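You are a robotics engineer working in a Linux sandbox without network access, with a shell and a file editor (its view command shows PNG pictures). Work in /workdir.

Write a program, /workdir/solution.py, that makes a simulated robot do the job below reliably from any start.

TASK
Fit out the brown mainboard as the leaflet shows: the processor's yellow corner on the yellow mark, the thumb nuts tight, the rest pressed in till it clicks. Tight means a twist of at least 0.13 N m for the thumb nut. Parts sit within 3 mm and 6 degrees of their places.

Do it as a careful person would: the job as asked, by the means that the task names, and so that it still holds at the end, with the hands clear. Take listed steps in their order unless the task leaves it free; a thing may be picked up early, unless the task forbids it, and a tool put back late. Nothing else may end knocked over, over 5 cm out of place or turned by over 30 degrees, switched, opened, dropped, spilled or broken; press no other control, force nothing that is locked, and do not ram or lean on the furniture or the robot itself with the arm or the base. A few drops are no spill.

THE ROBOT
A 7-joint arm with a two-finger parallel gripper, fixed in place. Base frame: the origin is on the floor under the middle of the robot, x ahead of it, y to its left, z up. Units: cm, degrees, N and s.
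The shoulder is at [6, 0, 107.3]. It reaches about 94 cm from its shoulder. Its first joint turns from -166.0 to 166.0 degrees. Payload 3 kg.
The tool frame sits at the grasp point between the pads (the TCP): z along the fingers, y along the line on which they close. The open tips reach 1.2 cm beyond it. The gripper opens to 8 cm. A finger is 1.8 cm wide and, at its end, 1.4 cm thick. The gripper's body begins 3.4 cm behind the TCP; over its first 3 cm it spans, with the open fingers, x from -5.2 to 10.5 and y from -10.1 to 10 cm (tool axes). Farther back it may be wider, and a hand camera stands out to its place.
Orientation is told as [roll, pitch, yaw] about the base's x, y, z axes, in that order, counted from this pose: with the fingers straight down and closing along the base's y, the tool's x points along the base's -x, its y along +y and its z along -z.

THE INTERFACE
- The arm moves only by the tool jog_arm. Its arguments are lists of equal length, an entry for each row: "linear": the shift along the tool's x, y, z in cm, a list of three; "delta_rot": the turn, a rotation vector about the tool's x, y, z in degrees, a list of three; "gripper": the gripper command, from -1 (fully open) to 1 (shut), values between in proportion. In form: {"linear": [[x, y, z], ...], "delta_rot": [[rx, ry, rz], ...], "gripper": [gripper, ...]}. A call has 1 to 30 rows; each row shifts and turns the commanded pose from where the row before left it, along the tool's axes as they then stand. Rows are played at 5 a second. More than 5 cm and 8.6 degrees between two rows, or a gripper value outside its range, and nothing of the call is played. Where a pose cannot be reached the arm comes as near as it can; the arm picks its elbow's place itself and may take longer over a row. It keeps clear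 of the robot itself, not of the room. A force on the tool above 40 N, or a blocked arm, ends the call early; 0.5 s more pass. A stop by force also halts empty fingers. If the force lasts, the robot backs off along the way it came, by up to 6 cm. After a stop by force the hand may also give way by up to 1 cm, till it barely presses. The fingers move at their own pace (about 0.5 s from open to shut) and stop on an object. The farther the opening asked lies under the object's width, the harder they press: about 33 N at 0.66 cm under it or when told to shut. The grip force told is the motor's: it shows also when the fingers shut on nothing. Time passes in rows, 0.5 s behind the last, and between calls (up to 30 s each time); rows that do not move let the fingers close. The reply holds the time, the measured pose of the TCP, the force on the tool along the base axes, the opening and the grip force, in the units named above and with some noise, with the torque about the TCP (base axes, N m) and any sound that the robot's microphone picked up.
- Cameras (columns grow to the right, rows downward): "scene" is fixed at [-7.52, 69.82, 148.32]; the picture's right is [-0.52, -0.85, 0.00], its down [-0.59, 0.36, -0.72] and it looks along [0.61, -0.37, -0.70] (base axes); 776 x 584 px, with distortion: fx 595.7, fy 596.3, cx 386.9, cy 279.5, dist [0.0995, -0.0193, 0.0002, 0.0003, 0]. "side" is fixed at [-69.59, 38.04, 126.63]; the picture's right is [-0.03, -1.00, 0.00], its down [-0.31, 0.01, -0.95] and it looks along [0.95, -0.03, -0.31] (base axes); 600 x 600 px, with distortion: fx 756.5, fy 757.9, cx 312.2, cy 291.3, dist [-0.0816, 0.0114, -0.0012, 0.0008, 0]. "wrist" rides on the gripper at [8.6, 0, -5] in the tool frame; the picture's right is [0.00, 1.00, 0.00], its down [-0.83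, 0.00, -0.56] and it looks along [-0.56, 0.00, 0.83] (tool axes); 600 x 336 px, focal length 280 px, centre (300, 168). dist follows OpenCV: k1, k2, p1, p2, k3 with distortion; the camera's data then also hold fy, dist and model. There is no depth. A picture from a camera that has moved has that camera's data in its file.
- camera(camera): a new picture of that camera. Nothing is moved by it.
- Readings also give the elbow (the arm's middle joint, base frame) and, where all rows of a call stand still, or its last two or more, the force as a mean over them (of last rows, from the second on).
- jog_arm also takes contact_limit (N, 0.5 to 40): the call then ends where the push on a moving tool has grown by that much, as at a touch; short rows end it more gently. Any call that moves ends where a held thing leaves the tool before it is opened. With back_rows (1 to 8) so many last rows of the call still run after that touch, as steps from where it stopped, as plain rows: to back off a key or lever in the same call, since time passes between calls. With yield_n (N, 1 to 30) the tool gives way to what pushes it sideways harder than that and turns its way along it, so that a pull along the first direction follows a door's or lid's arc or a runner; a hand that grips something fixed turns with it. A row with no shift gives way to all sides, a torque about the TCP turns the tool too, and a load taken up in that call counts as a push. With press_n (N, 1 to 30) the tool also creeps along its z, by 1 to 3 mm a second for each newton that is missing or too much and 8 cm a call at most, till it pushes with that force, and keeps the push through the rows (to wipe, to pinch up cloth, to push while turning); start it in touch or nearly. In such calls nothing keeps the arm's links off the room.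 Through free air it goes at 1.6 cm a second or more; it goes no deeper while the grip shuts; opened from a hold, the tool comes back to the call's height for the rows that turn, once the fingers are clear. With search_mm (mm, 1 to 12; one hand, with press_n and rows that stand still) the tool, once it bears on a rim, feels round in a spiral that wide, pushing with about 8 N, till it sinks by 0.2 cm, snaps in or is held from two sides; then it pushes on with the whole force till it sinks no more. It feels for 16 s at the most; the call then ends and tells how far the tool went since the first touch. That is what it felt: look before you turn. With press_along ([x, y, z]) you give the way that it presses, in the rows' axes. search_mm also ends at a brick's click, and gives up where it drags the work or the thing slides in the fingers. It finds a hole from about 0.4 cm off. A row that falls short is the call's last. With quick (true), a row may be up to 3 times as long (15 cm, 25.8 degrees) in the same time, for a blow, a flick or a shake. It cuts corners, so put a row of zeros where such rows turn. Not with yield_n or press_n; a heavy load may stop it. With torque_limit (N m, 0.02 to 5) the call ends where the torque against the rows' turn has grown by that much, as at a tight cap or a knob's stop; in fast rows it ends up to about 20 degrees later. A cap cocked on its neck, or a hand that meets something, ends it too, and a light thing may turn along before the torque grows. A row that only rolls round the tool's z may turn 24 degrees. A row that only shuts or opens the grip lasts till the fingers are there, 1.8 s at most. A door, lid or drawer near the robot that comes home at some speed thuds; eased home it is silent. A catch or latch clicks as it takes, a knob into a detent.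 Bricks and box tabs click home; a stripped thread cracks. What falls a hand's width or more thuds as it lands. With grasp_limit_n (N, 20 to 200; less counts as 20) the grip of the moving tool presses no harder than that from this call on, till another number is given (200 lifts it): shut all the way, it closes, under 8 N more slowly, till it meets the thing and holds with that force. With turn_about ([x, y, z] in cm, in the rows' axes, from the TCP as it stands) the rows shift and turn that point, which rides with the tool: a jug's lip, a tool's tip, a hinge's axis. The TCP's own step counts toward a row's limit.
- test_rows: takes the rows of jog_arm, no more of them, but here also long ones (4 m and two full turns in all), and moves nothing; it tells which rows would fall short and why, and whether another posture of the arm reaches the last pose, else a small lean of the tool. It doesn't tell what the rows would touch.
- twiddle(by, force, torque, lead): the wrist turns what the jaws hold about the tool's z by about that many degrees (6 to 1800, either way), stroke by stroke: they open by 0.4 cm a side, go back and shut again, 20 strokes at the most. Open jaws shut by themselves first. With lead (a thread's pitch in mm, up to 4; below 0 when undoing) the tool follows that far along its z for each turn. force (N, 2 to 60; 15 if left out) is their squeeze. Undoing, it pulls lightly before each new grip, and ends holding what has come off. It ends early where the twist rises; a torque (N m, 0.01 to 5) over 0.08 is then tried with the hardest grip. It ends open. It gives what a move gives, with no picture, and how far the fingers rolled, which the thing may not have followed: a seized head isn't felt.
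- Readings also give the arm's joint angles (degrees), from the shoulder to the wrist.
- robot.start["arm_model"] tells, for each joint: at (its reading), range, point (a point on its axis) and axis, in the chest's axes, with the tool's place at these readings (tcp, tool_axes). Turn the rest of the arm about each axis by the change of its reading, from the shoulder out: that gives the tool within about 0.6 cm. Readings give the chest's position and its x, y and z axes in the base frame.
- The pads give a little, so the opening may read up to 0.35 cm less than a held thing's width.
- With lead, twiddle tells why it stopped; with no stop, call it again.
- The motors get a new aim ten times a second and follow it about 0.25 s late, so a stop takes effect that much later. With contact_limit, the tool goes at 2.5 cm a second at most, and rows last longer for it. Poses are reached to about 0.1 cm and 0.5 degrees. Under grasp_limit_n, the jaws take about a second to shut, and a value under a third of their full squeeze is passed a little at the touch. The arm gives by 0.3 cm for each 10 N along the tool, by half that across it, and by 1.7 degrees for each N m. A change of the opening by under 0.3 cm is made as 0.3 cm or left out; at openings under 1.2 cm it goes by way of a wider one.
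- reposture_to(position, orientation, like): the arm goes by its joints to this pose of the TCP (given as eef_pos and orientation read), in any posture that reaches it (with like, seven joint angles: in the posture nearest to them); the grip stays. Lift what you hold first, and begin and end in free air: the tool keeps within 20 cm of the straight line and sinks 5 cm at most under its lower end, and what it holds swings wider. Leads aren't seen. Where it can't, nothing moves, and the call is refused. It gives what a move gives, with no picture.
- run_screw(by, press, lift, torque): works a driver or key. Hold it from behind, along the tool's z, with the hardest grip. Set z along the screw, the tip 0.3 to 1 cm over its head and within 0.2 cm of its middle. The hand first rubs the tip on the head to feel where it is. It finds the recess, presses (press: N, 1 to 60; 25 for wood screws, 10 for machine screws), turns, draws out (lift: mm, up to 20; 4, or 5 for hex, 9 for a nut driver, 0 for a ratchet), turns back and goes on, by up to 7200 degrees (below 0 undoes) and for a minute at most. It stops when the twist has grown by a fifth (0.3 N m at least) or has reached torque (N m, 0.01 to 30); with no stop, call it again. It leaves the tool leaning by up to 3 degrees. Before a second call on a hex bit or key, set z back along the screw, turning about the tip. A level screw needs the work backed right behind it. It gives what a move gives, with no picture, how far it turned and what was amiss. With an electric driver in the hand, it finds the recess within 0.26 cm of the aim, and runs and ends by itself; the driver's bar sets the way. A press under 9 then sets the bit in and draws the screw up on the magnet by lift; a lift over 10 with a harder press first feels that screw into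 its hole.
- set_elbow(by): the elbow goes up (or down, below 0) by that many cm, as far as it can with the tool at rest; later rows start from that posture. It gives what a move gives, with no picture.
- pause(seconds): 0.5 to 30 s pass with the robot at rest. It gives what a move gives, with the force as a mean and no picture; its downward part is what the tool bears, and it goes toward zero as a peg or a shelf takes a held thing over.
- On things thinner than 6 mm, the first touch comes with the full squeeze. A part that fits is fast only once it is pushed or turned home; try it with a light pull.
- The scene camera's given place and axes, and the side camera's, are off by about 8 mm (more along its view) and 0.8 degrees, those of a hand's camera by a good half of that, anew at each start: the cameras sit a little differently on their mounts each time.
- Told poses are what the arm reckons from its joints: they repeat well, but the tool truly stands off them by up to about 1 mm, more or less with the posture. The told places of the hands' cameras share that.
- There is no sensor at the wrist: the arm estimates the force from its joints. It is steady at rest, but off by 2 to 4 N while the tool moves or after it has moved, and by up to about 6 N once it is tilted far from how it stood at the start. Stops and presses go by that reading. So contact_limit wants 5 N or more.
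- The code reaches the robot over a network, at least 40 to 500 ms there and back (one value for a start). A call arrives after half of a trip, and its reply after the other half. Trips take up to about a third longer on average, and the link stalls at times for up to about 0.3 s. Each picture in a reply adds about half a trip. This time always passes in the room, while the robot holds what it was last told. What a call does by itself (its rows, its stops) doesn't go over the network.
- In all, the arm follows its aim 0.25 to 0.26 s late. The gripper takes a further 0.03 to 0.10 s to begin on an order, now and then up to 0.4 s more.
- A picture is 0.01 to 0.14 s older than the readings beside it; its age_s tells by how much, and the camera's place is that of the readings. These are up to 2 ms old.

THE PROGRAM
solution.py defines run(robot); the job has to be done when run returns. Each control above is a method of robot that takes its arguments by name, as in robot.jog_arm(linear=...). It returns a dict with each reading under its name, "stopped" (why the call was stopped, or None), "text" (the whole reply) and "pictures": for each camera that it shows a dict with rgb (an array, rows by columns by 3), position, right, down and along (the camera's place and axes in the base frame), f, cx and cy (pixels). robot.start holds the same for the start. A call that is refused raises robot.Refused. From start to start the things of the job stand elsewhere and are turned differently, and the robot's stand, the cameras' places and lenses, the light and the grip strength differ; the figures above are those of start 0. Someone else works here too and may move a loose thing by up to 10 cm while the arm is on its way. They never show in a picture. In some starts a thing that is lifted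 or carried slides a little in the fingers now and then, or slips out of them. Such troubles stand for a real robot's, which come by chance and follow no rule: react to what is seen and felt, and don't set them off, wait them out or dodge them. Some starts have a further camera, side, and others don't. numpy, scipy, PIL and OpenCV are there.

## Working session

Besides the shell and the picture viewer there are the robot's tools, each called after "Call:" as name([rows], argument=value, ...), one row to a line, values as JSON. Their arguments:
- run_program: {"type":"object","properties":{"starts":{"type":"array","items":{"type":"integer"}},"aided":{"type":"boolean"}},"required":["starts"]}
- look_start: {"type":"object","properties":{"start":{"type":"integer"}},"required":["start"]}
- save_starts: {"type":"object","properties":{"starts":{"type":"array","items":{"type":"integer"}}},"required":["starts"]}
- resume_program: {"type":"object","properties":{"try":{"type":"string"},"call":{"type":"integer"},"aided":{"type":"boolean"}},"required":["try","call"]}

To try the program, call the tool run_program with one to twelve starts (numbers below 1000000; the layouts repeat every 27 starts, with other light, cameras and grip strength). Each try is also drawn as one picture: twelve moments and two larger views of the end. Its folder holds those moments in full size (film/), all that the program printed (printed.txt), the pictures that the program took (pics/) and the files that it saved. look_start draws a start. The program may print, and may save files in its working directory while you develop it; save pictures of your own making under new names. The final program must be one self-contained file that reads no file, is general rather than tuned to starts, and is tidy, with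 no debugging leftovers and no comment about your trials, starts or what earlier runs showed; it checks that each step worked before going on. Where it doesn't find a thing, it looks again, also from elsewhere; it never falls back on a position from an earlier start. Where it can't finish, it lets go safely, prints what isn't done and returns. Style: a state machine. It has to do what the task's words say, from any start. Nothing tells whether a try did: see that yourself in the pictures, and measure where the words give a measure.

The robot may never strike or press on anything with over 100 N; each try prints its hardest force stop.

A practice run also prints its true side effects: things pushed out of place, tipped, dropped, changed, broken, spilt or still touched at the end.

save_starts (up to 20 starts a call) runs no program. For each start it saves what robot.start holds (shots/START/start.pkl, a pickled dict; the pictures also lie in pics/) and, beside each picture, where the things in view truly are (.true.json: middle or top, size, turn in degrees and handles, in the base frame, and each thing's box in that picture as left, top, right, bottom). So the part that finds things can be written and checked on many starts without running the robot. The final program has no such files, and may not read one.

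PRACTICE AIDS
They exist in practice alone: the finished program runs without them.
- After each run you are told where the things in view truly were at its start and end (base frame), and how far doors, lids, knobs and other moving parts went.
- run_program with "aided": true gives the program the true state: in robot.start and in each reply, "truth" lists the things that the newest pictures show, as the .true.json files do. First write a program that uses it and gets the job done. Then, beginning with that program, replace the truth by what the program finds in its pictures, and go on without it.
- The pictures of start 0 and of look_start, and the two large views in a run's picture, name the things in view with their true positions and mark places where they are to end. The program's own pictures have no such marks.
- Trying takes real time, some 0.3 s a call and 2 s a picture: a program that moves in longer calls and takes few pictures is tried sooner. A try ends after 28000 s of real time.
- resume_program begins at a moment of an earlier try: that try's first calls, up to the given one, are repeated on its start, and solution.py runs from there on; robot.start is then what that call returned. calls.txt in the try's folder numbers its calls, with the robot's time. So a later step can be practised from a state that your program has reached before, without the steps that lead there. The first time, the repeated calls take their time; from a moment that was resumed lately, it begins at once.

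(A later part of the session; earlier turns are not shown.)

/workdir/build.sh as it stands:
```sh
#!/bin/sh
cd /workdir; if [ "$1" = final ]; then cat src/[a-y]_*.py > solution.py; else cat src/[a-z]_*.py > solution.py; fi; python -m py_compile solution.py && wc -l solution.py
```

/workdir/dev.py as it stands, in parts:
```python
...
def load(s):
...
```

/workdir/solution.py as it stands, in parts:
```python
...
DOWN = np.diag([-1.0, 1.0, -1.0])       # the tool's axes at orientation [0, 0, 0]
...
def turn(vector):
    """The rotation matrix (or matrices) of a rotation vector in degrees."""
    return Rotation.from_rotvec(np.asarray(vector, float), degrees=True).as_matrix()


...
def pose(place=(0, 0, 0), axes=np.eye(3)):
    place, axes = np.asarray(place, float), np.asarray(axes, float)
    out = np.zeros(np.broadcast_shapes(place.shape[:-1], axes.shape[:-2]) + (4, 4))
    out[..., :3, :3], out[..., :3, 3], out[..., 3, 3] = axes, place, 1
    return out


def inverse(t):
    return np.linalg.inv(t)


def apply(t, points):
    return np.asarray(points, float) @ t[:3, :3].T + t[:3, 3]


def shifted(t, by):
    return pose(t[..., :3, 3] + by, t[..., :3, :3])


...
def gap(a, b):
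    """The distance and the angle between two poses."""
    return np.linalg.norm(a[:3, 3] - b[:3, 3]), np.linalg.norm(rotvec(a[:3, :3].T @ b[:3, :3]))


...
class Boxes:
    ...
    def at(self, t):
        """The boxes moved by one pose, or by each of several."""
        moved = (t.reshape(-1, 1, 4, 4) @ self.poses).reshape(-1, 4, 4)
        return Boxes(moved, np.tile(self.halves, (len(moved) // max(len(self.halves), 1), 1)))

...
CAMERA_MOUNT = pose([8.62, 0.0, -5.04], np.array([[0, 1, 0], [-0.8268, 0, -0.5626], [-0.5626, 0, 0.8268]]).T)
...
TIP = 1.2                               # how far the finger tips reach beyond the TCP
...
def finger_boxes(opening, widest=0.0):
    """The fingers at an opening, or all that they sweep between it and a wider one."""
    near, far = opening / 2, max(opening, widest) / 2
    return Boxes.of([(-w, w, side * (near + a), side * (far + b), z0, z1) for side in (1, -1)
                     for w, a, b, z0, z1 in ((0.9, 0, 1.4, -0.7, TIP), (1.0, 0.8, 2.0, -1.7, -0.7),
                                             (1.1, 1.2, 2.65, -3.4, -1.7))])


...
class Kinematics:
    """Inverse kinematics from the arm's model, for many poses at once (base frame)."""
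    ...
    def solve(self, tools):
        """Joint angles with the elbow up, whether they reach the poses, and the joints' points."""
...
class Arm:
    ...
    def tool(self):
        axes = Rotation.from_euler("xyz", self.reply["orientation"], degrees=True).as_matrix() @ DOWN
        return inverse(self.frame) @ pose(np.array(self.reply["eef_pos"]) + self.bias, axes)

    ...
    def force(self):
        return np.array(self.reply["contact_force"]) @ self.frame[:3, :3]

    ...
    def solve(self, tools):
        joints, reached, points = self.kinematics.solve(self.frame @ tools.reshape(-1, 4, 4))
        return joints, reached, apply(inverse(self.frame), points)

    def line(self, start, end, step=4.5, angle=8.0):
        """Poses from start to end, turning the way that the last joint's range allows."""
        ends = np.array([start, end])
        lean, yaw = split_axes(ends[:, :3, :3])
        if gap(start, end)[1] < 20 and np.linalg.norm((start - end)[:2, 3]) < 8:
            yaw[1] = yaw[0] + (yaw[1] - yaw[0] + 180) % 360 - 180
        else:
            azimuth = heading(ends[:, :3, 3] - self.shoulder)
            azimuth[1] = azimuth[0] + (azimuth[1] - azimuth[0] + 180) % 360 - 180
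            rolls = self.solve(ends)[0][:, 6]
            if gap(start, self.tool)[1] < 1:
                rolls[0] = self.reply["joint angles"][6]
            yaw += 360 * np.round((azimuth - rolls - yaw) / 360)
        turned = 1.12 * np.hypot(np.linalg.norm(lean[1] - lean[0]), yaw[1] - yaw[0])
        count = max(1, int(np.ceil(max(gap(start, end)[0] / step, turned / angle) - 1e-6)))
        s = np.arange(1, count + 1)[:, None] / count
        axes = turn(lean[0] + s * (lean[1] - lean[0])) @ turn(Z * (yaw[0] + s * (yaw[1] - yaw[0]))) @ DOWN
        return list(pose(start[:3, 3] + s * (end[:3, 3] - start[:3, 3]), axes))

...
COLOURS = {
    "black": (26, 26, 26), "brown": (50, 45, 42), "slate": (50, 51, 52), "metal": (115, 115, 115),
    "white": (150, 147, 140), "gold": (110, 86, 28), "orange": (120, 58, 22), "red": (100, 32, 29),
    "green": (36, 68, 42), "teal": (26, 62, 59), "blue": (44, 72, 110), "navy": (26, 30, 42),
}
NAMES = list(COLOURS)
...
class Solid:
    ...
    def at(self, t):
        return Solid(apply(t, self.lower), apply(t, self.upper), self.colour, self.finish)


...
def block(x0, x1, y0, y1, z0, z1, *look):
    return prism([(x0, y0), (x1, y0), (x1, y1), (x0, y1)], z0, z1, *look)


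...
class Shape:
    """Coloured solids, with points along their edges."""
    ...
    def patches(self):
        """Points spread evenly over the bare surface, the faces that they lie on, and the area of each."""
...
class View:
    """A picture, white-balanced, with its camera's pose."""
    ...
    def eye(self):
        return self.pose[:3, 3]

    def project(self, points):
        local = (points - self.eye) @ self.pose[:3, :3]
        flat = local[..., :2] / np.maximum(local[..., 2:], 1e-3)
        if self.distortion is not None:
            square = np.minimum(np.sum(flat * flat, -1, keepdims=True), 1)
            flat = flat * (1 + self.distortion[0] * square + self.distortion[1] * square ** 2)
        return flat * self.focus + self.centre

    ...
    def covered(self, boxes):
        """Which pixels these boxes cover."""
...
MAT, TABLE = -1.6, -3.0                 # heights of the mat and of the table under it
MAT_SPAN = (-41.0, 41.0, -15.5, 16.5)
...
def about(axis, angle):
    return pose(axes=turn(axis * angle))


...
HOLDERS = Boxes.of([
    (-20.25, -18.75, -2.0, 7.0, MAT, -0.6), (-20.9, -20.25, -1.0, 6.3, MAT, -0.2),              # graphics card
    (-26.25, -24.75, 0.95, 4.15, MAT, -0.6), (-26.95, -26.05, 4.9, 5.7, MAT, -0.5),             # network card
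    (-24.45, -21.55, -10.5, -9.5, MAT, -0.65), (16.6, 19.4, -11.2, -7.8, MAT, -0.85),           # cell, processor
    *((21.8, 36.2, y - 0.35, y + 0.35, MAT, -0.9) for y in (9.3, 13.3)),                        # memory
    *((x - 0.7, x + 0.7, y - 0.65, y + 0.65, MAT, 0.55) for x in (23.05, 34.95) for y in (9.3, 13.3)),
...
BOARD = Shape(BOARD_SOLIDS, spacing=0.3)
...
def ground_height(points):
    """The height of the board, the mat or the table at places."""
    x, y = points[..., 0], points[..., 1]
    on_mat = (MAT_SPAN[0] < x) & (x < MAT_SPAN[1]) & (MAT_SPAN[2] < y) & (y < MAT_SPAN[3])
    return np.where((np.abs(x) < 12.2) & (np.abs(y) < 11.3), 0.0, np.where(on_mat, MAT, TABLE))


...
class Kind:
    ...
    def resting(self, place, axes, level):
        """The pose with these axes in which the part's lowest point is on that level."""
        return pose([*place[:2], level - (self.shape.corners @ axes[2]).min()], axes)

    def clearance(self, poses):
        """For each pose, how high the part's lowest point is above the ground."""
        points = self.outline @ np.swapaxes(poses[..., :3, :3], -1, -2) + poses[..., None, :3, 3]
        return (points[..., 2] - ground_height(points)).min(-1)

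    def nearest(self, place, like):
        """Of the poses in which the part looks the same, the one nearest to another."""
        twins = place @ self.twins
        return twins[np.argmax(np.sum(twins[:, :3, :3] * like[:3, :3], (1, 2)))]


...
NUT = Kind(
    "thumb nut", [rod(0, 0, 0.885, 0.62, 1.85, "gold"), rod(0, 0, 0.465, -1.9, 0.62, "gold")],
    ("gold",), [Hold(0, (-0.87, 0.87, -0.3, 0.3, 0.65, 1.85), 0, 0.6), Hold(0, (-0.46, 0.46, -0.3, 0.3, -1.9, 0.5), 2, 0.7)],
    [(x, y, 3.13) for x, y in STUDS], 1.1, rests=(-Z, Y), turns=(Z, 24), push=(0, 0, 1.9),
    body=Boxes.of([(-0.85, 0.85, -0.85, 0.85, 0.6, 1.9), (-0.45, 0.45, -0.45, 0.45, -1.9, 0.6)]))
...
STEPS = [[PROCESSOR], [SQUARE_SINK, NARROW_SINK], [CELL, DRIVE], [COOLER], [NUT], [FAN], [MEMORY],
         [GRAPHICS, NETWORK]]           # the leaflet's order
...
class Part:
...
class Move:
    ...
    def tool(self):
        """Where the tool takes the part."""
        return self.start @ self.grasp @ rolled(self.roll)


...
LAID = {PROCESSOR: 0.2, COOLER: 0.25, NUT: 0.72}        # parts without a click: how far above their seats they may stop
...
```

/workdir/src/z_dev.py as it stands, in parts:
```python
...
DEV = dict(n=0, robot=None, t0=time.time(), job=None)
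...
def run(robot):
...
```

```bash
        if arm.clicked or self.height() < LAID.get(kind, 0.3):
            return self.release
        self.jams += 1
        arm.ease()
        arm.shift(Z * (kind.entry + 1.5 - self.height()), 0.8)
        return self.setback(self.carry if self.jams < 3 else self.take_back)

    def release(self):
        """Lets go of the part on its seat, and checks by sight that it sits there."""
        arm, part, move = self.arm, self.part, self.move
        part.seat = self.seat_at(move.end)
        self.let_go(shifted(move.end, Z * 0.54 * (part.kind is NUT)))
        if arm.clicked and part.kind not in LAID:
            part.done = True
            return self.choose
        if not self.sits(arm.look()):
            self.clue = part.pose[:3, 3]
            return self.setback(self.search)
        if part.kind is NUT:
            return self.tighten
        part.done = part.kind in LAID
        return self.choose if part.done else self.press

    def sits(self, view):
        """Whether a view shows the part on its seat. Its pose is set to what is seen."""
        part = self.part
        board = self.board_in(view, part.pose)
        seat = part.kind.nearest((self.board if board is None else board) @ pose(part.seat), part.pose)
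        fit = fit_edges(part.kind.shape, part.pose, [view], [0.2, 0.2, 0.1, 2, 2, 3], reaches=(10, 5, 2),
                        blockers=boxes_of(self.others))
        log("sits", fit, seat, view=view, shape=part.kind.shape)
        part.pose = self.true_to(fit.pose, seat)
        off, angle = (part.pose - seat)[:3, 3], gap(part.pose, seat)[1]
        return fit.support > 0.35 and np.hypot(*off[:2]) < 0.25 and off[2] < LAID.get(part.kind, 0.5) + 0.1 and angle < 5

    def press(self):
        """Presses a part that hasn't clicked yet with the tips of the shut fingers."""
        arm, part = self.arm, self.part
        self.clue = part.pose[:3, 3]
        tool = upright_over(arm, apply(part.pose, part.kind.push) + TIP * Z, 0.0, self.obstacles(self.others))
        arm.opening = 0.0
        if tool is not None and self.travel(shifted(tool, 2.5 * Z)):
            arm.move(shifted(tool, -0.4 * Z), 0.3, contact_limit=TOUCH)
            arm.push(FIRM + 4)
            log("pressed", inverse(tool) @ arm.tool, arm.force, arm.clicked)
            arm.ease()
            arm.shift(HOVER * Z)
        part.done = arm.clicked
        return self.choose if part.done else self.setback(self.search)

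    def tighten(self):
        """Runs the nut down its stud with long strokes of the wrist, and tries its twist."""
        arm, part = self.arm, self.part
        seat = apply(self.board, part.seat)
        self.clue, arm.opening = seat, 2.7
        middle = heading(seat - arm.shoulder) - (arm.kinematics.low[6] + arm.kinematics.high[6]) / 2 - 90
        tool = pose([*part.pose[:2, 3], 5.3], tool_axes(middle + 120))
        if not (self.travel(shifted(tool, 3 * Z)) and self.descend(tool, Z)):
            arm.shift(HOVER * Z)
            return self.setback(self.search)
        for stroke in range(STROKES):
            rolls = np.r_[0, 0, np.arange(1, 11), [10] * 3, np.arange(9, -1, -1)] * 23.9
            stopped = arm.play([tool @ about(Z, roll) for roll in rolls], [2.7] + [0.0] * 13 + [2.7] * 11)
            log("stroke", stopped, inverse(tool) @ arm.tool, arm.force)
            if stopped:
                break
        arm.move(tool @ about(Z, 120))
        tight = False
        for _ in range(3):
            tight = tight or "twist" in (arm.call("twiddle", by=540, lead=0.8, torque=0.14, force=40) or "")
            log("twiddle", tight, arm.reply["text"][-300:])
        arm.set_fingers(2.7)
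        arm.shift(HOVER * Z)
        part.pose = pose(seat)
        part.done = self.sits(arm.look()) and tight
        return self.choose if part.done else self.setback(self.search)

    # States: the end

    def finish(self):
        self.arm.shift(12 * Z)
        print("The board is fitted out.")

    def give_up(self):
        """Puts down what is held, takes the hand away, and tells what is left."""
        if self.grasp is not None:
            self.travel(shifted(self.move.start, 1.5 * Z) @ self.grasp)
            self.arm.shift(-12 * Z, 0.4, contact_limit=TOUCH)
            self.let_go(self.arm.tool @ inverse(self.grasp))
        self.arm.shift(10 * Z)
        print("Not done:", ", ".join(part.kind.name for part in self.parts if not part.done))


def steps_rank(kind):
    return [k for step in STEPS for k in step].index(kind)


STROKES = 11


def run(robot):
    Job(robot).run()
EOF
cat > src/z_dev.py <<'EOF'


# ---- development only ----
import pickle, time, traceback
np.set_printoptions(suppress=True, precision=2, linewidth=200)
DEV = dict(n=0, robot=None, t0=time.time(), job=None)
def fmt(a):
    if isinstance(a, Fit): return f"[sup {a.support:.2f} n {a.count} at {a.pose[:3,3]}]"
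    if isinstance(a, Sighting): return f"[sup {a.support:.2f} col {a.colour:.2f} m {a.merit:.2f} {'flat' if a.flat else 'FREE'} {'' if a.sure else 'UNSURE'} at {a.pose[:3,3].round(1)} up {a.pose[2,:3].round(1)}]"
    if isinstance(a, Move):
        if not np.isfinite(a.cost): return 'NONE'
        f=lambda t:f"lean {angle_between(t[:3,2],-Z):.0f} yaw {(split_axes(t[:3,:3])[1]-90+180)%360-180:.0f}"
        return f"cost {a.cost:.1f} roll {a.roll} w {a.width:.1f} at {a.grasp[:3,3]} {f(a.tool)} -> {a.role} {a.end[:3,3].round(1)} {f(a.end@a.grasp)}"
    if isinstance(a, np.ndarray) and a.shape == (4, 4): return f"{a[:3,3]}r{rotvec(a[:3,:3]).round(1)}"
    if isinstance(a, float): return f"{a:.2f}"
    return str(a).replace('\n',' | ')
def overlay(shape,place,view,half=None,size=440,reach=2,blockers=None,gamma=.7):
    c=view.project(apply(place,shape.corners)); c=np.clip(c,-20,view.size+20); mid=(c.min(0)+c.max(0))/2
    half=half or max((c.max(0)-c.min(0))*[1,4/3])/2*1.15+25
    sc=size/(2*half); A=np.array([[sc,0,size/2-sc*mid[0]],[0,sc,size*3/8-sc*mid[1]]])
    im=cv2.warpAffine((255*np.clip(view.image/200,0,1)**gamma).astype(np.uint8)[:,:,::-1],A,(size,size*3//4),flags=cv2.INTER_CUBIC)
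    k,px,n,off,sco=trace_edges(shape,place,view,reach,blockers)
    good=(sco*np.exp(-.5*(off/.5)**2)).sum(1)>.12
    for p,g in zip(px@A[:,:2].T+A[:,2],good): cv2.circle(im,(int(p[0]*16),int(p[1]*16)),18,(0,255,0) if g else (0,0,255),-1,cv2.LINE_AA,4)
    return im
def log(*a, view=None, shape=None):
    a=list(a)
    if len(a)>2 and isinstance(a[1],(Fit,Sighting)) and isinstance(a[2],np.ndarray) and a[2].shape==(4,4):
        d=pose(a[1].pose[:3,3]-a[2][:3,3],a[1].pose[:3,:3]@a[2][:3,:3].T); a[2]='d '+fmt(d)
    r=DEV['robot']; tag=''
    if isinstance(view,list):
        view=[v for v in view if v.inside(v.project(a[1].pose[:3,3]))]; view=min(view,key=lambda v:np.linalg.norm(v.eye-a[1].pose[:3,3]),default=None)
        a.insert(2,DEV['job'].part.kind.name)
    if view is not None:
        DEV['n']+=1; tag=f"#{DEV['n']}"
        im=overlay(shape,a[1].pose,view); cv2.putText(im,f"{tag} {a[0]} {a[1].support:.2f}",(4,16),0,.55,(0,255,255),1,cv2.LINE_AA)
        cv2.imwrite(f"o{DEV['n']:03d}.jpg",im)
    if r is None: print(*map(fmt,a)); return
    with open('log.txt','a') as f: print(f"{r.calls} t{r.clock:.0f}",tag,*map(fmt,a),file=f)
    if a[0]=='==' and a[1] in('choose','give_up','finish'):
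        j=DEV['job']
        with open('states.pkl','ab') as f: pickle.dump(dict(call=r.calls,frame=j.arm.frame,mount=j.arm.mount,gains=j.arm.gains,board=j.board,opening=j.arm.opening,
            parts=[(p.kind.name,p.pose,p.flat,p.seat,p.done,p.moved_aside) for p in j.parts]),f)
class Spy:
    def __init__(s,r): s.r=r; s.start=r.start; s.Refused=r.Refused; s.calls=0; s.clock=0
    def __getattr__(s,name):
        def f(**k):
            try: o=getattr(s.r,name)(**k)
            except s.Refused as e: log('REFUSED',name,str(e)[:200]); raise
            s.calls+=1; s.clock=o.get('clock',s.clock)
            with open('replies.txt','a') as g: print(s.calls,name,{q:(v if q not in('linear','delta_rot','gripper') else len(v)) for q,v in k.items()},o['text'].replace('\n',' | ')[:1100],file=g)
            for line in o['text'].split('\n'):
                if line.startswith('heard') and line!='heard: snap' or line.startswith('stopped') and 'as much as was asked' not in line: log('!!',line[:160])
            if name=='camera' and k['camera']=='wrist':
                d=dict(o['pictures']['wrist']); d.pop('rgb'); d.update(call=s.calls,width=o['grip_width'],eef=o['eef_pos'],ori=o['orientation'])
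                with open('cams.pkl','ab') as g: pickle.dump(d,g)
            return o
        return f
def run(robot):
    DEV['robot']=Spy(robot); DEV['job']=job=Job(DEV['robot'])
    try:
        if 'RESUME' in globals():
            R=RESUME; K={k.name:k for st in STEPS for k in st}; a=job.arm; A=lambda x:None if x is None else np.array(x)
            a.frame,a.mount,a.gains,job.board,a.opening=A(R['frame']),A(R['mount']),A(R['gains']),A(R['board']),R['opening']
            job.parts=[Part(K[n],A(p),flat=f,seat=s,done=d,moved_aside=m) for n,p,f,s,d,m in R['parts']]; DEV['robot'].calls=R['call']
            job.find_board=job.choose
        job.run()
    except Exception: print(traceback.format_exc())
    print('real',round(time.time()-DEV['t0']),'setbacks',[(p.kind.name,p.setbacks) for p in job.parts if p.setbacks])
EOF
./build.sh; time sh par.sh t19.py | cut -c1-200 | grep -v "^[0-9]* \(narrow\|memory\)"
```

```text
1977 solution.py
   aside graphics 24.4 roll 0 w 6.4 at [ 1.61  0.09 -0.2 ] lean 18 camz 0.1 yaw -12 -> spot [-31.   -3.   -0.7][1. 0. 0.] lean 0 camz -0.0 yaw 30 7.3
1 graphics [-31.   -3.   -0.7] [1. 0. 0.] 17.5 roll 0 w 6.4 at [ 1.26 -0.3  -0.2 ] lean 30 camz -0.5 yaw 30 -> spot [-31.   -5.    5.8][ 0. -1.  0.] lean 60 camz 0.9 yaw 60 12.4
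1 graphics [-31.   -5.    5.8] [ 0. -1.  0.] 6.2 roll 0 w 1.6 at [0.02 2.28 2.98] lean 60 camz 0.9 yaw 150 -> seat [-6.3  3.2  3.4][0. 0. 1.] lean 30 camz -0.5 yaw 0 0.1
1 network  [-36.2  11.2  -0.8] [-1.  0.  0.] 13.8 roll 0 w 2.4 at [-0.71 -0.59  0.82] lean 0 camz -0.0 yaw 118 -> spot [-37.   11.   -0.8][-1.  0.  0.] lean 0 camz 0.0 yaw 0 5.9
3 network  [-28.   11.2  -0.9] [-1.  0. -0.] 14.2 roll 0 w 1.6 at [-0.79  1.84  0.22] lean 0 camz 0.0 yaw -13 -> spot [-35.    5.   -0.8][-1.  0.  0.] lean 0 camz -0.0 yaw 120 5.8
7 graphics [-21.6   5.2   0.3] [ 1.  -0.1 -0.2] 18.1 roll 0 w 5.4 at [ 0.86 -4.07  0.31] lean 34 camz -0.5 yaw 29 -> spot [-27.   11.    5.8][ 0. -1.  0.] lean 53 camz 0.8 yaw 150 13.7
7 graphics [-27.   11.    5.8] [ 0. -1.  0.] 6.3 roll 0 w 1.6 at [0.02 2.28 2.98] lean 60 camz 0.9 yaw -120 -> seat [-6.3  3.2  3.4][0. 0. 1.] lean 30 camz -0.5 yaw 0 0.1
12 graphics [-21.5   6.8   0.4] [ 1.  -0.  -0.1] 18.1 roll 0 w 6.4 at [ 1.14  0.55 -0.2 ] lean 29 camz -0.5 yaw 10 -> spot [-35.    1.    5.8][ 0. -1.  0.] lean 60 camz 0.9 yaw 60 10.1
12 graphics [-35.    1.    5.8] [ 0. -1.  0.] 6.2 roll 0 w 1.6 at [0.02 2.28 2.98] lean 60 camz 0.9 yaw 150 -> seat [-6.3  3.2  3.4][0. 0. 1.] lean 30 camz -0.5 yaw 0 0.1
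12 network  [-25.7  13.3  -0.8] [-1.  0.  0.] 14.3 roll 0 w 1.6 at [-0.79  1.84  0.22] lean 0 camz -0.0 yaw 127 -> spot [-33.   11.   -0.8][-1.  0.  0.] lean 0 camz 0.0 yaw 90 4.9
17 coin cel [-22.8 -10.1  -0.6] [0. 0. 1.] 6.6 roll 0 w 0.3 at [ 0.49  0.   -1.62] lean 45 camz 0.7 yaw -88 -> seat [-4.4 -7.8  1. ][-0.  0. -1.] lean 0 camz -0.0 yaw -90 1.1
17 network  [-38.4  -7.8  -0.8] [-1.  0.  0.] 13.5 roll 0 w 5.0 at [-0.71  0.45  0.55] lean 0 camz -0.0 yaw 100 -> spot [-37.   -7.   -0.8][-1.  0.  0.] lean 0 camz -0.0 yaw 30 6.4
18 thumb nu [42.8 -2.6 -1.5] [-0.1  0.8  0.6] 17.7 roll 7 w 0.9 at [ 0.   -0.86 -0.47] lean 24 camz 0.4 yaw 90 -> spot [37.  -3.  -0.7][ 0. -1.  0.] lean 15 camz -0.3 yaw -30 28.0
18 thumb nu [37.  -3.  -0.7] [ 0. -1.  0.] 5.8 roll 0 w 1.7 at [0.   0.9  1.55] lean 30 camz -0.5 yaw -30 -> seat [ 1.1 -1.7  3.1][0. 0. 1.] lean 60 camz 0.9 yaw 75 1.0
22 coin cel [-23.2 -10.   -0.6] [-0. -0.  1.] NONE 0.0
   aside graphics 27.6 roll 0 w 5.4 at [ 1.73 -4.95  0.31] lean 27 camz -0.0 yaw -8 -> spot [-33.    9.   -0.7][1. 0. 0.] lean 0 camz -0.0 yaw 120 7.5
22 coin cel [-23.2 -10.   -0.6] [-0. -0.  1.] 1.6 roll 0 w 0.3 at [ 0.    0.   -1.38] lean 0 camz -0.0 yaw 91 -> seat [-4.4 -7.8  1. ][-0.  0. -1.] lean 0 camz 0.0 yaw 90 0.3
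22 graphics [-33.    9.   -0.7] [1. 0. 0.] 18.3 roll 0 w 6.4 at [ 1.05 -0.18 -0.2 ] lean 30 camz -0.5 yaw 120 -> spot [-29.   11.    5.8][ 0. -1.  0.] lean 60 camz 0.9 yaw 150 5.6
22 graphics [-29.   11.    5.8] [ 0. -1.  0.] 6.4 roll 0 w 1.6 at [0.02 2.28 2.98] lean 60 camz 0.9 yaw -120 -> seat [-6.3  3.2  3.4][0. 0. 1.] lean 30 camz -0.5 yaw 0 0.1
24 coin cel [-23.2  -9.9  -0.6] [-0. -0.  1.] NONE 0.0
   aside graphics 27.9 roll 7 w 5.4 at [ 1.61 -5.42  0.31] lean 27 camz -0.1 yaw -2 -> spot [-33.   -7.   -0.7][1. 0. 0.] lean 0 camz -0.0 yaw -180 9.2
24 coin cel [-23.2  -9.9  -0.6] [-0. -0.  1.] 1.6 roll 0 w 0.3 at [ 0.    0.   -1.38] lean 0 camz -0.0 yaw 90 -> seat [-4.4 -7.8  1. ][-0.  0. -1.] lean 0 camz 0.0 yaw 90 0.3
24 graphics [-33.   -7.   -0.7] [1. 0. 0.] 17.4 roll 0 w 6.4 at [ 0.97 -1.02 -0.2 ] lean 37 camz 0.6 yaw 0 -> spot [-33.   -7.    5.8][ 0. -1.  0.] lean 52 camz -0.8 yaw 60 6.9
24 graphics [-33.   -7.    5.8] [ 0. -1.  0.] 6.6 roll 0 w 1.6 at [0.02 2.28 2.98] lean 60 camz 0.9 yaw -30 -> seat [-6.3  3.2  3.4][0. 0. 1.] lean 30 camz -0.5 yaw 0 0.2
24 network  [-30.4   7.7  -1.1] [1.  0.1 0. ] 21.4 roll 0 w 5.2 at [ 1.4  -0.36 -0.18] lean 51 camz 0.8 yaw 117 -> spot [-33.   -9.    1.4][ 0. -1.  0.] lean 45 camz -0.7 yaw -120 9.0
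26 graphics [-19.9  -6.6  -0.7] [-1.  0.  0.] 18.4 roll 0 w 4.7 at [-0.92 -1.86  0.35] lean 38 camz 0.6 yaw 41 -> spot [-31.   -7.    5.8][ 0. -1.  0.] lean 52 camz -0.8 yaw -150 3.0
26 graphics [-31.   -7.    5.8] [ 0. -1.  0.] 6.3 roll 0 w 1.6 at [0.02 2.28 2.98] lean 60 camz 0.9 yaw -60 -> seat [-6.3  3.2  3.4][0. 0. 1.] lean 30 camz -0.5 yaw 0 0.1
real	2m36.082s
user	4m26.155s
sys	0m10.850s
```

Call:
run_program(starts=[5,3,0,12])

```text
start 5: the program ran to its end; ended at 10 s after 3 calls; force stops 0; side effects: none; picture: runs/014_start5/film.png
truly, at the start (base frame, cm): processor middle [56.6, 19.1, 74.4], turned -45.0 degrees; finned cooler middle [65.8, 23.3, 75.0], turned -45.0 degrees; thumb nut middle [65.3, 6.4, 75.3], turned 176.0 degrees; thumb nut middle [70.1, 35.9, 75.3], turned -14.0 degrees; thumb nut middle [78.9, 18.2, 75.3], turned 41.0 degrees; thumb nut middle [52.7, 13.8, 73.9], turned 155.0 degrees; orange fan middle [72.5, 15.6, 74.1], turned -101.0 degrees; memory stick middle [77.6, 24.6, 75.2], turned -45.0 degrees; memory stick middle [80.5, 27.4, 75.2], turned -45.0 degrees; graphics card middle [36.8, 53.5, 76.8], turned -45.0 degrees; network card middle [33.7, 58.7, 76.2], turned -45.0 degrees; blue drive middle [28.4, 59.6, 74.0], turned -53.0 degrees; square heat sink middle [20.6, 51.1, 74.1], turned -130.0 degrees; narrow heat sink middle [28.4, 72.9, 74.4], turned -81.0 degrees; coin cell middle [27.2, 47.7, 74.4], turned -45.0 degrees
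truly, at the end (base frame, cm): processor middle [56.6, 19.1, 74.4], turned -45.0 degrees; finned cooler middle [65.8, 23.3, 75.0], turned -45.0 degrees; thumb nut middle [65.3, 6.4, 75.3], turned 176.0 degrees; thumb nut middle [70.1, 35.9, 75.3], turned -14.0 degrees; thumb nut middle [78.9, 18.2, 75.3], turned 41.0 degrees; thumb nut middle [52.7, 13.8, 73.9], turned 155.0 degrees; orange fan middle [72.5, 15.6, 74.1], turned -101.0 degrees; memory stick middle [77.6, 24.6, 75.2], turned -45.0 degrees; memory stick middle [80.5, 27.4, 75.2], turned -45.0 degrees; graphics card middle [36.8, 53.5, 76.8], turned -45.0 degrees; network card middle [33.7, 58.7, 76.2], turned -45.0 degrees; blue drive middle [28.4, 59.6, 74.0], turned -53.0 degrees; square heat sink middle [20.6, 51.1, 74.1], turned -130.0 degrees; narrow heat sink middle [28.4, 72.9, 74.4], turned -81.0 degrees; coin cell middle [27.2, 47.7, 74.4], turned -45.0 degrees; brown mainboard middle [50.6, 38.5, 75.7], turned -45.0 degrees
Traceback (most recent call last):
  File "solution.py", line 1975, in run
    job.run()
    ~~~~~~~^^
  File "solution.py", line 1425, in run
    state = state()
  File "solution.py", line 1552, in find_board
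    for view in self.view_of(0 * Z, 32, 0, 20):
                ~~~~~~~~~~~~^^^^^^^^^^^^^^^^^^
  File "solution.py", line 1471, in view_of
    return [self.arm.look()] if end is not None and self.travel(end) else []
            ~~~~~~~~~~~~~^^
  File "solution.py", line 316, in look
    data = self.robot.camera(camera="wrist")["pictures"]["wrist"]
           ~~~~~~~~~~~~~~~~~^^^^^^^^^^^^^^^^
  File "solution.py", line 1963, in f
    d=dict(o['pictures']['wrist']); d.pop('rgb'); d.update(call=s.calls,width=o['grip_width'],eef=o['eef_pos'],ori=o['orientation'])
                                                                              ~^^^^^^^^^^^^^^
KeyError: 'grip_width'

real 25 setbacks []

start 3: the program ran to its end; ended at 10 s after 3 calls; force stops 0; side effects: none; picture: runs/014_start3/film.png
truly, at the start (base frame, cm): processor middle [53.0, 22.6, 74.4], turned -45.0 degrees; finned cooler middle [62.2, 26.9, 75.0], turned -45.0 degrees; thumb nut middle [60.6, 8.7, 75.3], turned 53.0 degrees; thumb nut middle [44.3, 23.8, 75.3], turned 172.0 degrees; thumb nut middle [67.0, 14.8, 75.3], turned -126.0 degrees; thumb nut middle [84.8, 23.8, 75.3], turned 97.0 degrees; orange fan middle [70.2, 21.3, 74.1], turned -45.0 degrees; memory stick middle [74.1, 28.1, 75.2], turned -45.0 degrees; memory stick middle [76.9, 31.0, 75.2], turned -45.0 degrees; graphics card middle [33.3, 57.0, 76.8], turned -45.0 degrees; network card middle [35.1, 69.9, 74.1], turned -148.0 degrees; blue drive middle [11.5, 61.2, 74.0], turned 42.0 degrees; square heat sink middle [26.1, 67.0, 74.1], turned 24.0 degrees; narrow heat sink middle [21.8, 57.9, 74.4], turned -62.0 degrees; coin cell middle [23.7, 51.3, 74.4], turned -45.0 degrees; brown mainboard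 middle [47.0, 42.1, 75.7], turned -45.0 degrees
truly, at the end (base frame, cm): processor middle [53.0, 22.6, 74.4], turned -45.0 degrees; finned cooler middle [62.2, 26.9, 75.0], turned -45.0 degrees; thumb nut middle [60.6, 8.7, 75.3], turned 53.0 degrees; thumb nut middle [44.3, 23.8, 75.3], turned 172.0 degrees; thumb nut middle [67.0, 14.8, 75.3], turned -126.0 degrees; thumb nut middle [84.8, 23.8, 75.3], turned 97.0 degrees; orange fan middle [70.2, 21.3, 74.1], turned -45.0 degrees; memory stick middle [74.1, 28.1, 75.2], turned -45.0 degrees; memory stick middle [76.9, 31.0, 75.2], turned -45.0 degrees; graphics card middle [33.3, 57.0, 76.8], turned -45.0 degrees; network card middle [35.1, 69.9, 74.1], turned -148.0 degrees; blue drive middle [11.5, 61.2, 74.0], turned 42.0 degrees; square heat sink middle [26.1, 67.0, 74.1], turned 24.0 degrees; narrow heat sink middle [21.8, 57.9, 74.4], turned -62.0 degrees; coin cell middle [23.7, 51.3, 74.4], turned -45.0 degrees; brown mainboard middle [47.0, 42.1, 75.7], turned -45.0 degrees
Traceback (most recent call last):
  File "solution.py", line 1975, in run
    job.run()
    ~~~~~~~^^
  File "solution.py", line 1425, in run
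    state = state()
  File "solution.py", line 1552, in find_board
    for view in self.view_of(0 * Z, 32, 0, 20):
                ~~~~~~~~~~~~^^^^^^^^^^^^^^^^^^
  File "solution.py", line 1471, in view_of
    return [self.arm.look()] if end is not None and self.travel(end) else []
            ~~~~~~~~~~~~~^^
  File "solution.py", line 316, in look
    data = self.robot.camera(camera="wrist")["pictures"]["wrist"]
           ~~~~~~~~~~~~~~~~~^^^^^^^^^^^^^^^^
  File "solution.py", line 1963, in f
    d=dict(o['pictures']['wrist']); d.pop('rgb'); d.update(call=s.calls,width=o['grip_width'],eef=o['eef_pos'],ori=o['orientation'])
                                                                              ~^^^^^^^^^^^^^^
KeyError: 'grip_width'

real 24 setbacks []

start 0: the program ran to its end; ended at 11 s after 3 calls; force stops 0; side effects: none; picture: runs/014_start0/film.png
truly, at the start (base frame, cm): processor middle [67.2, 15.6, 74.4], turned -45.0 degrees; finned cooler middle [77.0, 22.4, 75.0], turned -43.0 degrees; thumb nut middle [68.2, 9.1, 75.3], turned 65.0 degrees; thumb nut middle [73.4, 2.5, 75.3], turned -101.0 degrees; thumb nut middle [86.5, 14.6, 75.3], turned -43.0 degrees; thumb nut middle [80.3, 1.7, 75.3], turned -45.0 degrees; orange fan middle [82.2, 7.8, 74.1], turned -127.0 degrees; memory stick middle [88.2, 21.1, 75.2], turned -45.0 degrees; memory stick middle [91.1, 23.9, 75.2], turned -45.0 degrees; graphics card middle [47.4, 49.9, 76.8], turned -45.0 degrees; network card middle [29.9, 54.2, 74.1], turned 143.0 degrees; blue drive middle [51.8, 62.6, 74.0], turned -136.0 degrees; square heat sink middle [38.7, 57.3, 74.1], turned 46.0 degrees; narrow heat sink middle [33.3, 67.2, 72.7], turned 130.0 degrees;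 coin cell middle [37.8, 44.2, 74.4], turned -45.0 degrees
truly, at the end (base frame, cm): processor middle [67.2, 15.6, 74.4], turned -45.0 degrees; finned cooler middle [77.0, 22.4, 75.0], turned -43.0 degrees; thumb nut middle [68.2, 9.1, 75.3], turned 65.0 degrees; thumb nut middle [73.4, 2.5, 75.3], turned -101.0 degrees; thumb nut middle [86.5, 14.6, 75.3], turned -43.0 degrees; thumb nut middle [80.3, 1.7, 75.3], turned -45.0 degrees; orange fan middle [82.2, 7.8, 74.1], turned -127.0 degrees; memory stick middle [88.2, 21.1, 75.2], turned -45.0 degrees; memory stick middle [91.1, 23.9, 75.2], turned -45.0 degrees; graphics card middle [47.4, 49.9, 76.8], turned -45.0 degrees; network card middle [29.9, 54.2, 74.1], turned 143.0 degrees; blue drive middle [51.8, 62.6, 74.0], turned -136.0 degrees; square heat sink middle [38.7, 57.3, 74.1], turned 46.0 degrees; narrow heat sink middle [33.3, 67.2, 72.7], turned 130.0 degrees; coin cell middle [37.8, 44.2, 74.4], turned -45.0 degrees; brown mainboard middle [61.2, 35.0, 75.7], turned -45.0 degrees
Traceback (most recent call last):
  File "solution.py", line 1975, in run
    job.run()
    ~~~~~~~^^
  File "solution.py", line 1425, in run
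    state = state()
  File "solution.py", line 1552, in find_board
    for view in self.view_of(0 * Z, 32, 0, 20):
                ~~~~~~~~~~~~^^^^^^^^^^^^^^^^^^
  File "solution.py", line 1471, in view_of
    return [self.arm.look()] if end is not None and self.travel(end) else []
            ~~~~~~~~~~~~~^^
  File "solution.py", line 316, in look
    data = self.robot.camera(camera="wrist")["pictures"]["wrist"]
           ~~~~~~~~~~~~~~~~~^^^^^^^^^^^^^^^^
  File "solution.py", line 1963, in f
    d=dict(o['pictures']['wrist']); d.pop('rgb'); d.update(call=s.calls,width=o['grip_width'],eef=o['eef_pos'],ori=o['orientation'])
                                                                              ~^^^^^^^^^^^^^^
KeyError: 'grip_width'

real 26 setbacks []

start 12: the program ran to its end; ended at 11 s after 3 calls; force stops 0; side effects: none; picture: runs/014_start12/film.png
truly, at the start (base frame, cm): processor middle [60.1, 8.5, 74.4], turned -45.0 degrees; finned cooler middle [69.3, 12.8, 75.0], turned -45.0 degrees; thumb nut middle [80.3, 10.7, 75.3], turned 120.0 degrees; thumb nut middle [67.8, 2.6, 75.3], turned -157.0 degrees; thumb nut middle [66.5, -5.7, 75.3], turned 111.0 degrees; thumb nut middle [86.1, 4.1, 75.3], turned -114.0 degrees; orange fan middle [77.8, 4.3, 74.1], turned -45.0 degrees; memory stick middle [81.2, 14.0, 75.2], turned -45.0 degrees; memory stick middle [84.0, 16.9, 75.2], turned -45.0 degrees; graphics card middle [43.6, 48.0, 75.5], turned 135.0 degrees; network card middle [45.4, 55.6, 74.1], turned 172.0 degrees; blue drive middle [32.9, 59.5, 74.0], turned -153.0 degrees; square heat sink middle [24.8, 51.3, 74.1], turned -141.0 degrees; narrow heat sink middle [23.4, 38.4, 74.4], turned -38.0 degrees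; coin cell middle [30.7, 37.1, 74.4], turned -45.0 degrees; brown mainboard middle [54.1, 28.0, 75.7], turned -45.0 degrees
truly, at the end (base frame, cm): processor middle [60.1, 8.5, 74.4], turned -45.0 degrees; finned cooler middle [69.3, 12.8, 75.0], turned -45.0 degrees; thumb nut middle [80.3, 10.7, 75.3], turned 120.0 degrees; thumb nut middle [67.8, 2.6, 75.3], turned -157.0 degrees; thumb nut middle [66.5, -5.7, 75.3], turned 111.0 degrees; thumb nut middle [86.1, 4.1, 75.3], turned -114.0 degrees; orange fan middle [77.8, 4.3, 74.1], turned -45.0 degrees; memory stick middle [81.2, 14.0, 75.2], turned -45.0 degrees; memory stick middle [84.0, 16.9, 75.2], turned -45.0 degrees; graphics card middle [43.6, 48.0, 75.5], turned 135.0 degrees; network card middle [45.4, 55.6, 74.1], turned 172.0 degrees; blue drive middle [32.9, 59.5, 74.0], turned -153.0 degrees; square heat sink middle [24.8, 51.3, 74.1], turned -141.0 degrees; narrow heat sink middle [23.4, 38.4, 74.4], turned -38.0 degrees; coin cell middle [30.7, 37.1, 74.4], turned -45.0 degrees; brown mainboard middle [54.1, 28.0, 75.7], turned -45.0 degrees
Traceback (most recent call last):
  File "solution.py", line 1975, in run
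    job.run()
    ~~~~~~~^^
  File "solution.py", line 1425, in run
    state = state()
  File "solution.py", line 1552, in find_board
    for view in self.view_of(0 * Z, 32, 0, 20):
                ~~~~~~~~~~~~^^^^^^^^^^^^^^^^^^
  File "solution.py", line 1471, in view_of
    return [self.arm.look()] if end is not None and self.travel(end) else []
            ~~~~~~~~~~~~~^^
  File "solution.py", line 316, in look
    data = self.robot.camera(camera="wrist")["pictures"]["wrist"]
           ~~~~~~~~~~~~~~~~~^^^^^^^^^^^^^^^^
  File "solution.py", line 1963, in f
    d=dict(o['pictures']['wrist']); d.pop('rgb'); d.update(call=s.calls,width=o['grip_width'],eef=o['eef_pos'],ori=o['orientation'])
                                                                              ~^^^^^^^^^^^^^^
KeyError: 'grip_width'

real 26 setbacks []
```

```bash
cd /workdir; ls runs | tail -4
```

```text
014_start0
014_start12
014_start3
014_start5
```

```bash
cd /workdir; python - <<'EOF'
s=open('src/z_dev.py').read()
s=s.replace("d.update(call=s.calls,width=o['grip_width'],eef=o['eef_pos'],ori=o['orientation'])","o2=DEV['job'].arm.reply; d.update(call=s.calls,width=o2['grip_width'],eef=o2['eef_pos'],ori=o2['orientation'])")
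open('src/z_dev.py','w').write(s)
EOF
./build.sh
cat > fake.py <<'EOF'
"""Kinematic stand-in for the robot, to shake out Python errors.  usage: fake.py layout [drop=name] [move=name] [jam=name] [slide=name] [mute=name] [board=name]"""
import sys,os,pickle,json,shutil
S=int(sys.argv[1]); OPT=[a.split('=') for a in sys.argv[2:]]
exec(compile(open('/workdir/solution.py').read(),'solution.py','exec'))
K={k.name:k for st in STEPS for k in st}
def opt(what,p):
    for o in OPT:
        if o[0]==what and o[1] in p.kind.name: OPT.remove(o); return True
class Fake:
    class Refused(Exception): pass
    def __init__(s):
        s.start=pickle.load(open(f'/workdir/shots/{S}/start.pkl','rb')); s.kin=Kinematics(s.start)
        s.frame=pickle.load(open('/workdir/frames.pkl','rb'))[S][0]; s.board=np.eye(4)
        s.parts=[Part(K[n],P) for n,P,f in pickle.load(open(f'/workdir/found{S}.pkl','rb'))]
        s.tool=inverse(s.frame)@pose(s.start['eef_pos'],DOWN); s.w=8.; s.held=None; s.t=0; s.f=np.zeros(3); s.run=0
        s.env=Shape([block(-90,90,-17.5,70,-8,TABLE,'white'),block(*MAT_SPAN,TABLE,MAT,'metal')],50)
        s.hold=Shape([block(*np.c_[p[:3,3]-h,p[:3,3]+h].ravel(),'white') for p,h in zip(HOLDERS.poses,HOLDERS.halves)],5)
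    def reply(s,stopped=None,extra=''):
        T=s.frame@s.tool; j=s.kin.solve(T[None])[0][0]
        return {'stopped':stopped,'text':extra,'clock':s.t,'eef_pos':T[:3,3].round(2).tolist(),'orientation':Rotation.from_matrix(T[:3,:3]@DOWN.T).as_euler('xyz',True).round(1).tolist(),
                'contact_force':(s.frame[:3,:3]@s.f).tolist(),'grip_width':s.w,'joint angles':j.tolist()}
    def seat(s,p):
        for q in p.kind.seats:
            P=s.board@pose(q)
            if np.linalg.norm((P-p.pose)[:2,3])<.3 and gap(p.kind.nearest(P,p.pose),p.pose)[1]<12: return P
    def jog_arm(s,linear,delta_rot,gripper,contact_limit=None,**k):
        assert 1<=len(linear)<=30 and len(linear)==len(gripper); extra=''; s.t+=.7
        for l,r in zip(linear,delta_rot):
            pure=np.abs(r[:2]).max()<1e-3 and np.abs(l).max()<1e-3
            if np.linalg.norm(l)>5 or np.linalg.norm(r)>(24 if pure else 8.6): raise s.Refused(f'row {l} {r}')
        for l,r,g in zip(linear,delta_rot,gripper):
            s.t+=.2; s.tool=s.tool@pose(l,turn(r)); w=4*(1-g); s.f=np.zeros(3)
            for p in s.parts:
                if p is not s.held and np.linalg.norm((p.pose-s.tool)[:3,3])<8 and opt('move',p): p.pose=pose([-3,-4,0])@p.pose; print('FAKE moved',p.kind.name)
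            if s.held:
                p=s.held; p.pose=s.tool@s.rel; s.run+=np.linalg.norm(l)
                if w>s.w-.3: s.held=None; s.w=w; continue
                if s.run>10 and opt('slide',p): s.rel=pose([.3,0,.5])@about(Y,10)@s.rel; print('FAKE slid')
                if s.run>10 and opt('board',p):
                    d=pose([1.5,2,0],turn(Z*4)); print('FAKE board moved')
                    for q in s.parts:
                        if q.seat: q.pose=d@q.pose
                    s.board=d@s.board
                if s.run>10 and opt('drop',p):
                    p.pose=p.kind.resting(p.pose[:3,3],turn(Z*30),ground_height(p.pose[:3,3])); s.held=None; s.w=0; print('FAKE dropped',p.pose[:3,3]); return s.reply('the held thing left')
                P=s.seat(p); depth=-p.kind.clearance(p.pose)
                if P is not None:
                    if s.fresh: s.fresh=False; s.jam=opt('jam',p)
                    depth=P[2,3]+(.8 if s.jam else .54*(p.kind is NUT))-p.pose[2,3]
                    if depth<-1.2: s.fresh=s.jam or s.fresh
                if depth>0 and s.run>3:
                    s.f=Z*depth*300; 
                    if P is not None and not s.jam:
                        p.seat=True
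                        if p.kind not in LAID and not p.done and s.f[2]>15 and not any(o[0]=='mute' and o[1] in p.kind.name for o in OPT): p.done=True; extra='heard: snap'
                    s.f=np.minimum(s.f,contact_limit or 35); s.tool=shifted(s.tool,Z*(depth-s.f[2]/300)); p.pose=s.tool@s.rel
                    if contact_limit and s.f[2]>=contact_limit: return s.reply('force changed by as much as was asked',extra)
            else:
                for p in s.parts if w<s.w else ():
                    pts=apply(inverse(s.tool)@p.pose,p.kind.shape.patches[0]); pts=pts[(abs(pts[:,0])<.9)&(pts[:,2]<1.2)&(pts[:,2]>-.7)&(abs(pts[:,1])<s.w/2)]
                    if len(pts)>1 and np.ptp(pts[:,1])>w:
                        w=np.ptp(pts[:,1])-.05
                        if not(p.seat and p.kind is NUT): s.held=p; s.rel=inverse(s.tool)@p.pose; s.run=0; s.fresh=True; s.jam=False; p.seat=None
                        break
                if not(w<s.w and 0<s.w<1.8 and w==0 and any(p.seat and p.kind is NUT and np.linalg.norm((p.pose-s.tool)[:2,3])<.3 for p in s.parts)): s.w=w
                for p in s.parts:
                    if s.w==0 and p.seat and np.linalg.norm(apply(p.pose,p.kind.push)-apply(s.tool,TIP*Z))<.3 and opt('mute',p): extra='heard: snap'
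        return s.reply(None,extra)
    def twiddle(s,**k):
        for p in s.parts:
            if p.kind is NUT and np.linalg.norm((p.pose-s.tool)[:2,3])<.5: p.pose[2,3]=3.13
        s.w=2.7; return s.reply('the twist at the wrist rose')
    def camera(s,camera):
        if camera!='wrist': return dict(pictures=s.start['pictures'])
        C=s.tool@CAMERA_MOUNT; B=s.frame@C; d=dict(rgb=np.zeros((672,1200,3)),f=560.,cx=600.,cy=336.); v=View(d,C); im=np.full((672,1200,3),90.,np.float32); zb=np.full((672,1200),1e9)
        rays=v.rays(np.dstack(np.meshgrid(np.arange(1200.),np.arange(672.)))).astype(np.float32); col=np.array(list(COLOURS.values()))
        for sh,P in [(s.env,np.eye(4)),(s.hold,np.eye(4)),(BOARD,s.board)]+[(p.kind.shape,p.pose) for p in s.parts]:
            for f,n,c,fin in zip(sh.faces,sh.normals,sh.colours,sh.finned):
                f=apply(P,f); n0=n; n=P[:3,:3]@n
                if (v.eye-f[0])@n<=0: continue
                z=(f-v.eye)@C[:3,2]-.5
                if z.max()<=0: continue
                if z.min()<0: f=np.array([q for i in range(len(f)) for q in ([f[i-1]+(f[i]-f[i-1])*z[i-1]/(z[i-1]-z[i])] if z[i-1]*z[i]<0 else [])+([f[i]] if z[i]>0 else [])])
                px=v.project(f); lo=np.clip(px.min(0),0,[1200,672]).astype(int); hi=np.clip(px.max(0)+2,0,[1200,672]).astype(int)
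                if (hi<=lo).any(): continue
                m=np.zeros((hi-lo)[::-1],np.uint8); cv2.fillConvexPoly(m,((px-lo)*8).round().astype(np.int32),1,8,3); sl=np.s_[lo[1]:hi[1],lo[0]:hi[0]]
                t=((f[0]-v.eye)@n)/(rays[sl]@n+1e-9); m=(m>0)&(t<zb[sl])&(t>0); zb[sl][m]=t[m]
                sc=(.72+.28*n[2]+.08*n[0])*(.87 if sh is s.env else 1.25 if NAMES[c]=='metal' else 1)
                if fin and abs(n0[0])<.5 and n0[2]>-.5: sc=sc*(.8+.3*np.sin(apply(inverse(P),v.eye+rays[sl][m]*t[m][:,None])[:,:1]*20))
                im[sl][m]=col[c]*sc
        im[v.covered(finger_boxes(s.w).at(s.tool))]=60
        im=cv2.resize(im,(600,336),interpolation=cv2.INTER_AREA)+np.random.randn(336,600,3)
        return dict(text='',pictures=dict(wrist=dict(rgb=np.clip(im,0,255).astype(np.uint8),f=280.,cx=300.,cy=168.,position=B[:3,3],right=B[:3,0],down=B[:3,1],along=B[:3,2])))
d=f'/tmp/fake{S}'; shutil.rmtree(d,ignore_errors=True); os.makedirs(d); os.chdir(d)
if 'log' not in globals(): pass
F=Fake(); run(F); print(S,'clock',round(F.t),'unseated',[p.kind.name for p in F.parts if F.seat(p) is None],'unused',OPT)
EOF
export OMP_NUM_THREADS=1; (timeout 550 python fake.py 3 > /tmp/a.txt 2>&1 & timeout 550 python fake.py 22 drop=square move=cooler slide=drive jam=memory mute=fan > /tmp/b.txt 2>&1; wait); cat /tmp/a.txt /tmp/b.txt; tail -5 /tmp/fake3/log.txt
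```

```text
1977 solution.py
Traceback (most recent call last):
  File "solution.py", line 1975, in run
  File "solution.py", line 1425, in run
  File "solution.py", line 1549, in find_board
  File "solution.py", line 1959, in f
KeyError: 'text'

real 0 setbacks []
3 clock 0 unseated ['orange fan', 'memory stick', 'memory stick', 'blue drive', 'finned cooler', 'square heat sink', 'narrow heat sink', 'graphics card', 'network card', 'processor', 'thumb nut', 'thumb nut', 'thumb nut', 'thumb nut', 'coin cell'] unused []
Traceback (most recent call last):
  File "solution.py", line 1975, in run
  File "solution.py", line 1425, in run
  File "solution.py", line 1549, in find_board
  File "solution.py", line 1959, in f
KeyError: 'text'

real 0 setbacks []
22 clock 0 unseated ['orange fan', 'memory stick', 'memory stick', 'blue drive', 'finned cooler', 'square heat sink', 'narrow heat sink', 'graphics card', 'network card', 'processor', 'thumb nut', 'thumb nut', 'thumb nut', 'thumb nut', 'coin cell'] unused [['drop', 'square'], ['move', 'cooler'], ['slide', 'drive'], ['jam', 'memory'], ['mute', 'fan']]
0 t0  == find_board 
```

```bash
cd /workdir; sed -i "s/return dict(pictures=s.start\['pictures'\])/return dict(text='',pictures=s.start['pictures'])/" fake.py; export OMP_NUM_THREADS=1; (timeout 550 python fake.py 3 > /tmp/a.txt 2>&1 & timeout 550 python fake.py 22 drop=square move=cooler slide=drive jam=memory mute=fan > /tmp/b.txt 2>&1; wait); cat /tmp/a.txt /tmp/b.txt; tail -5 /tmp/fake3/log.txt
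```

```text
Not done: coin cell, blue drive, finned cooler, thumb nut, thumb nut, thumb nut, thumb nut, orange fan, memory stick, memory stick, graphics card, network card
real 176 setbacks [('coin cell', 8)]
3 clock 330 unseated ['orange fan', 'memory stick', 'memory stick', 'blue drive', 'finned cooler', 'graphics card', 'network card', 'thumb nut', 'thumb nut', 'thumb nut', 'thumb nut', 'coin cell'] unused []
FAKE dropped [-32.69   4.78  -0.89]
FAKE slid
Not done: coin cell, finned cooler, thumb nut, thumb nut, thumb nut, thumb nut, orange fan, memory stick, memory stick, graphics card, network card
real 194 setbacks [('square heat sink', 1), ('coin cell', 8), ('blue drive', 1)]
22 clock 378 unseated ['orange fan', 'memory stick', 'memory stick', 'finned cooler', 'graphics card', 'network card', 'thumb nut', 'thumb nut', 'thumb nut', 'thumb nut', 'coin cell'] unused [['move', 'cooler'], ['jam', 'memory'], ['mute', 'fan']]
209 t322  hover2 [sup 0.49 col 0.56 m 1.41 flat  at [-22.9  -9.6  -0.6] up [-0.  0.  1.]] d [-0.    0.3  -0.02]r[0.  0.  0.1]
209 t322  == take coin cell
213 t326  shut 0.00 0.32 [0. 0. 0.] [-0.01 -0.    0.  ]r[ 0. -0.  0.]
214 t327  missed [-0.01 -0.    0.  ]r[ 0. -0.  0.] [0. 0. 0.]
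215 t328  == give_up coin cell
```

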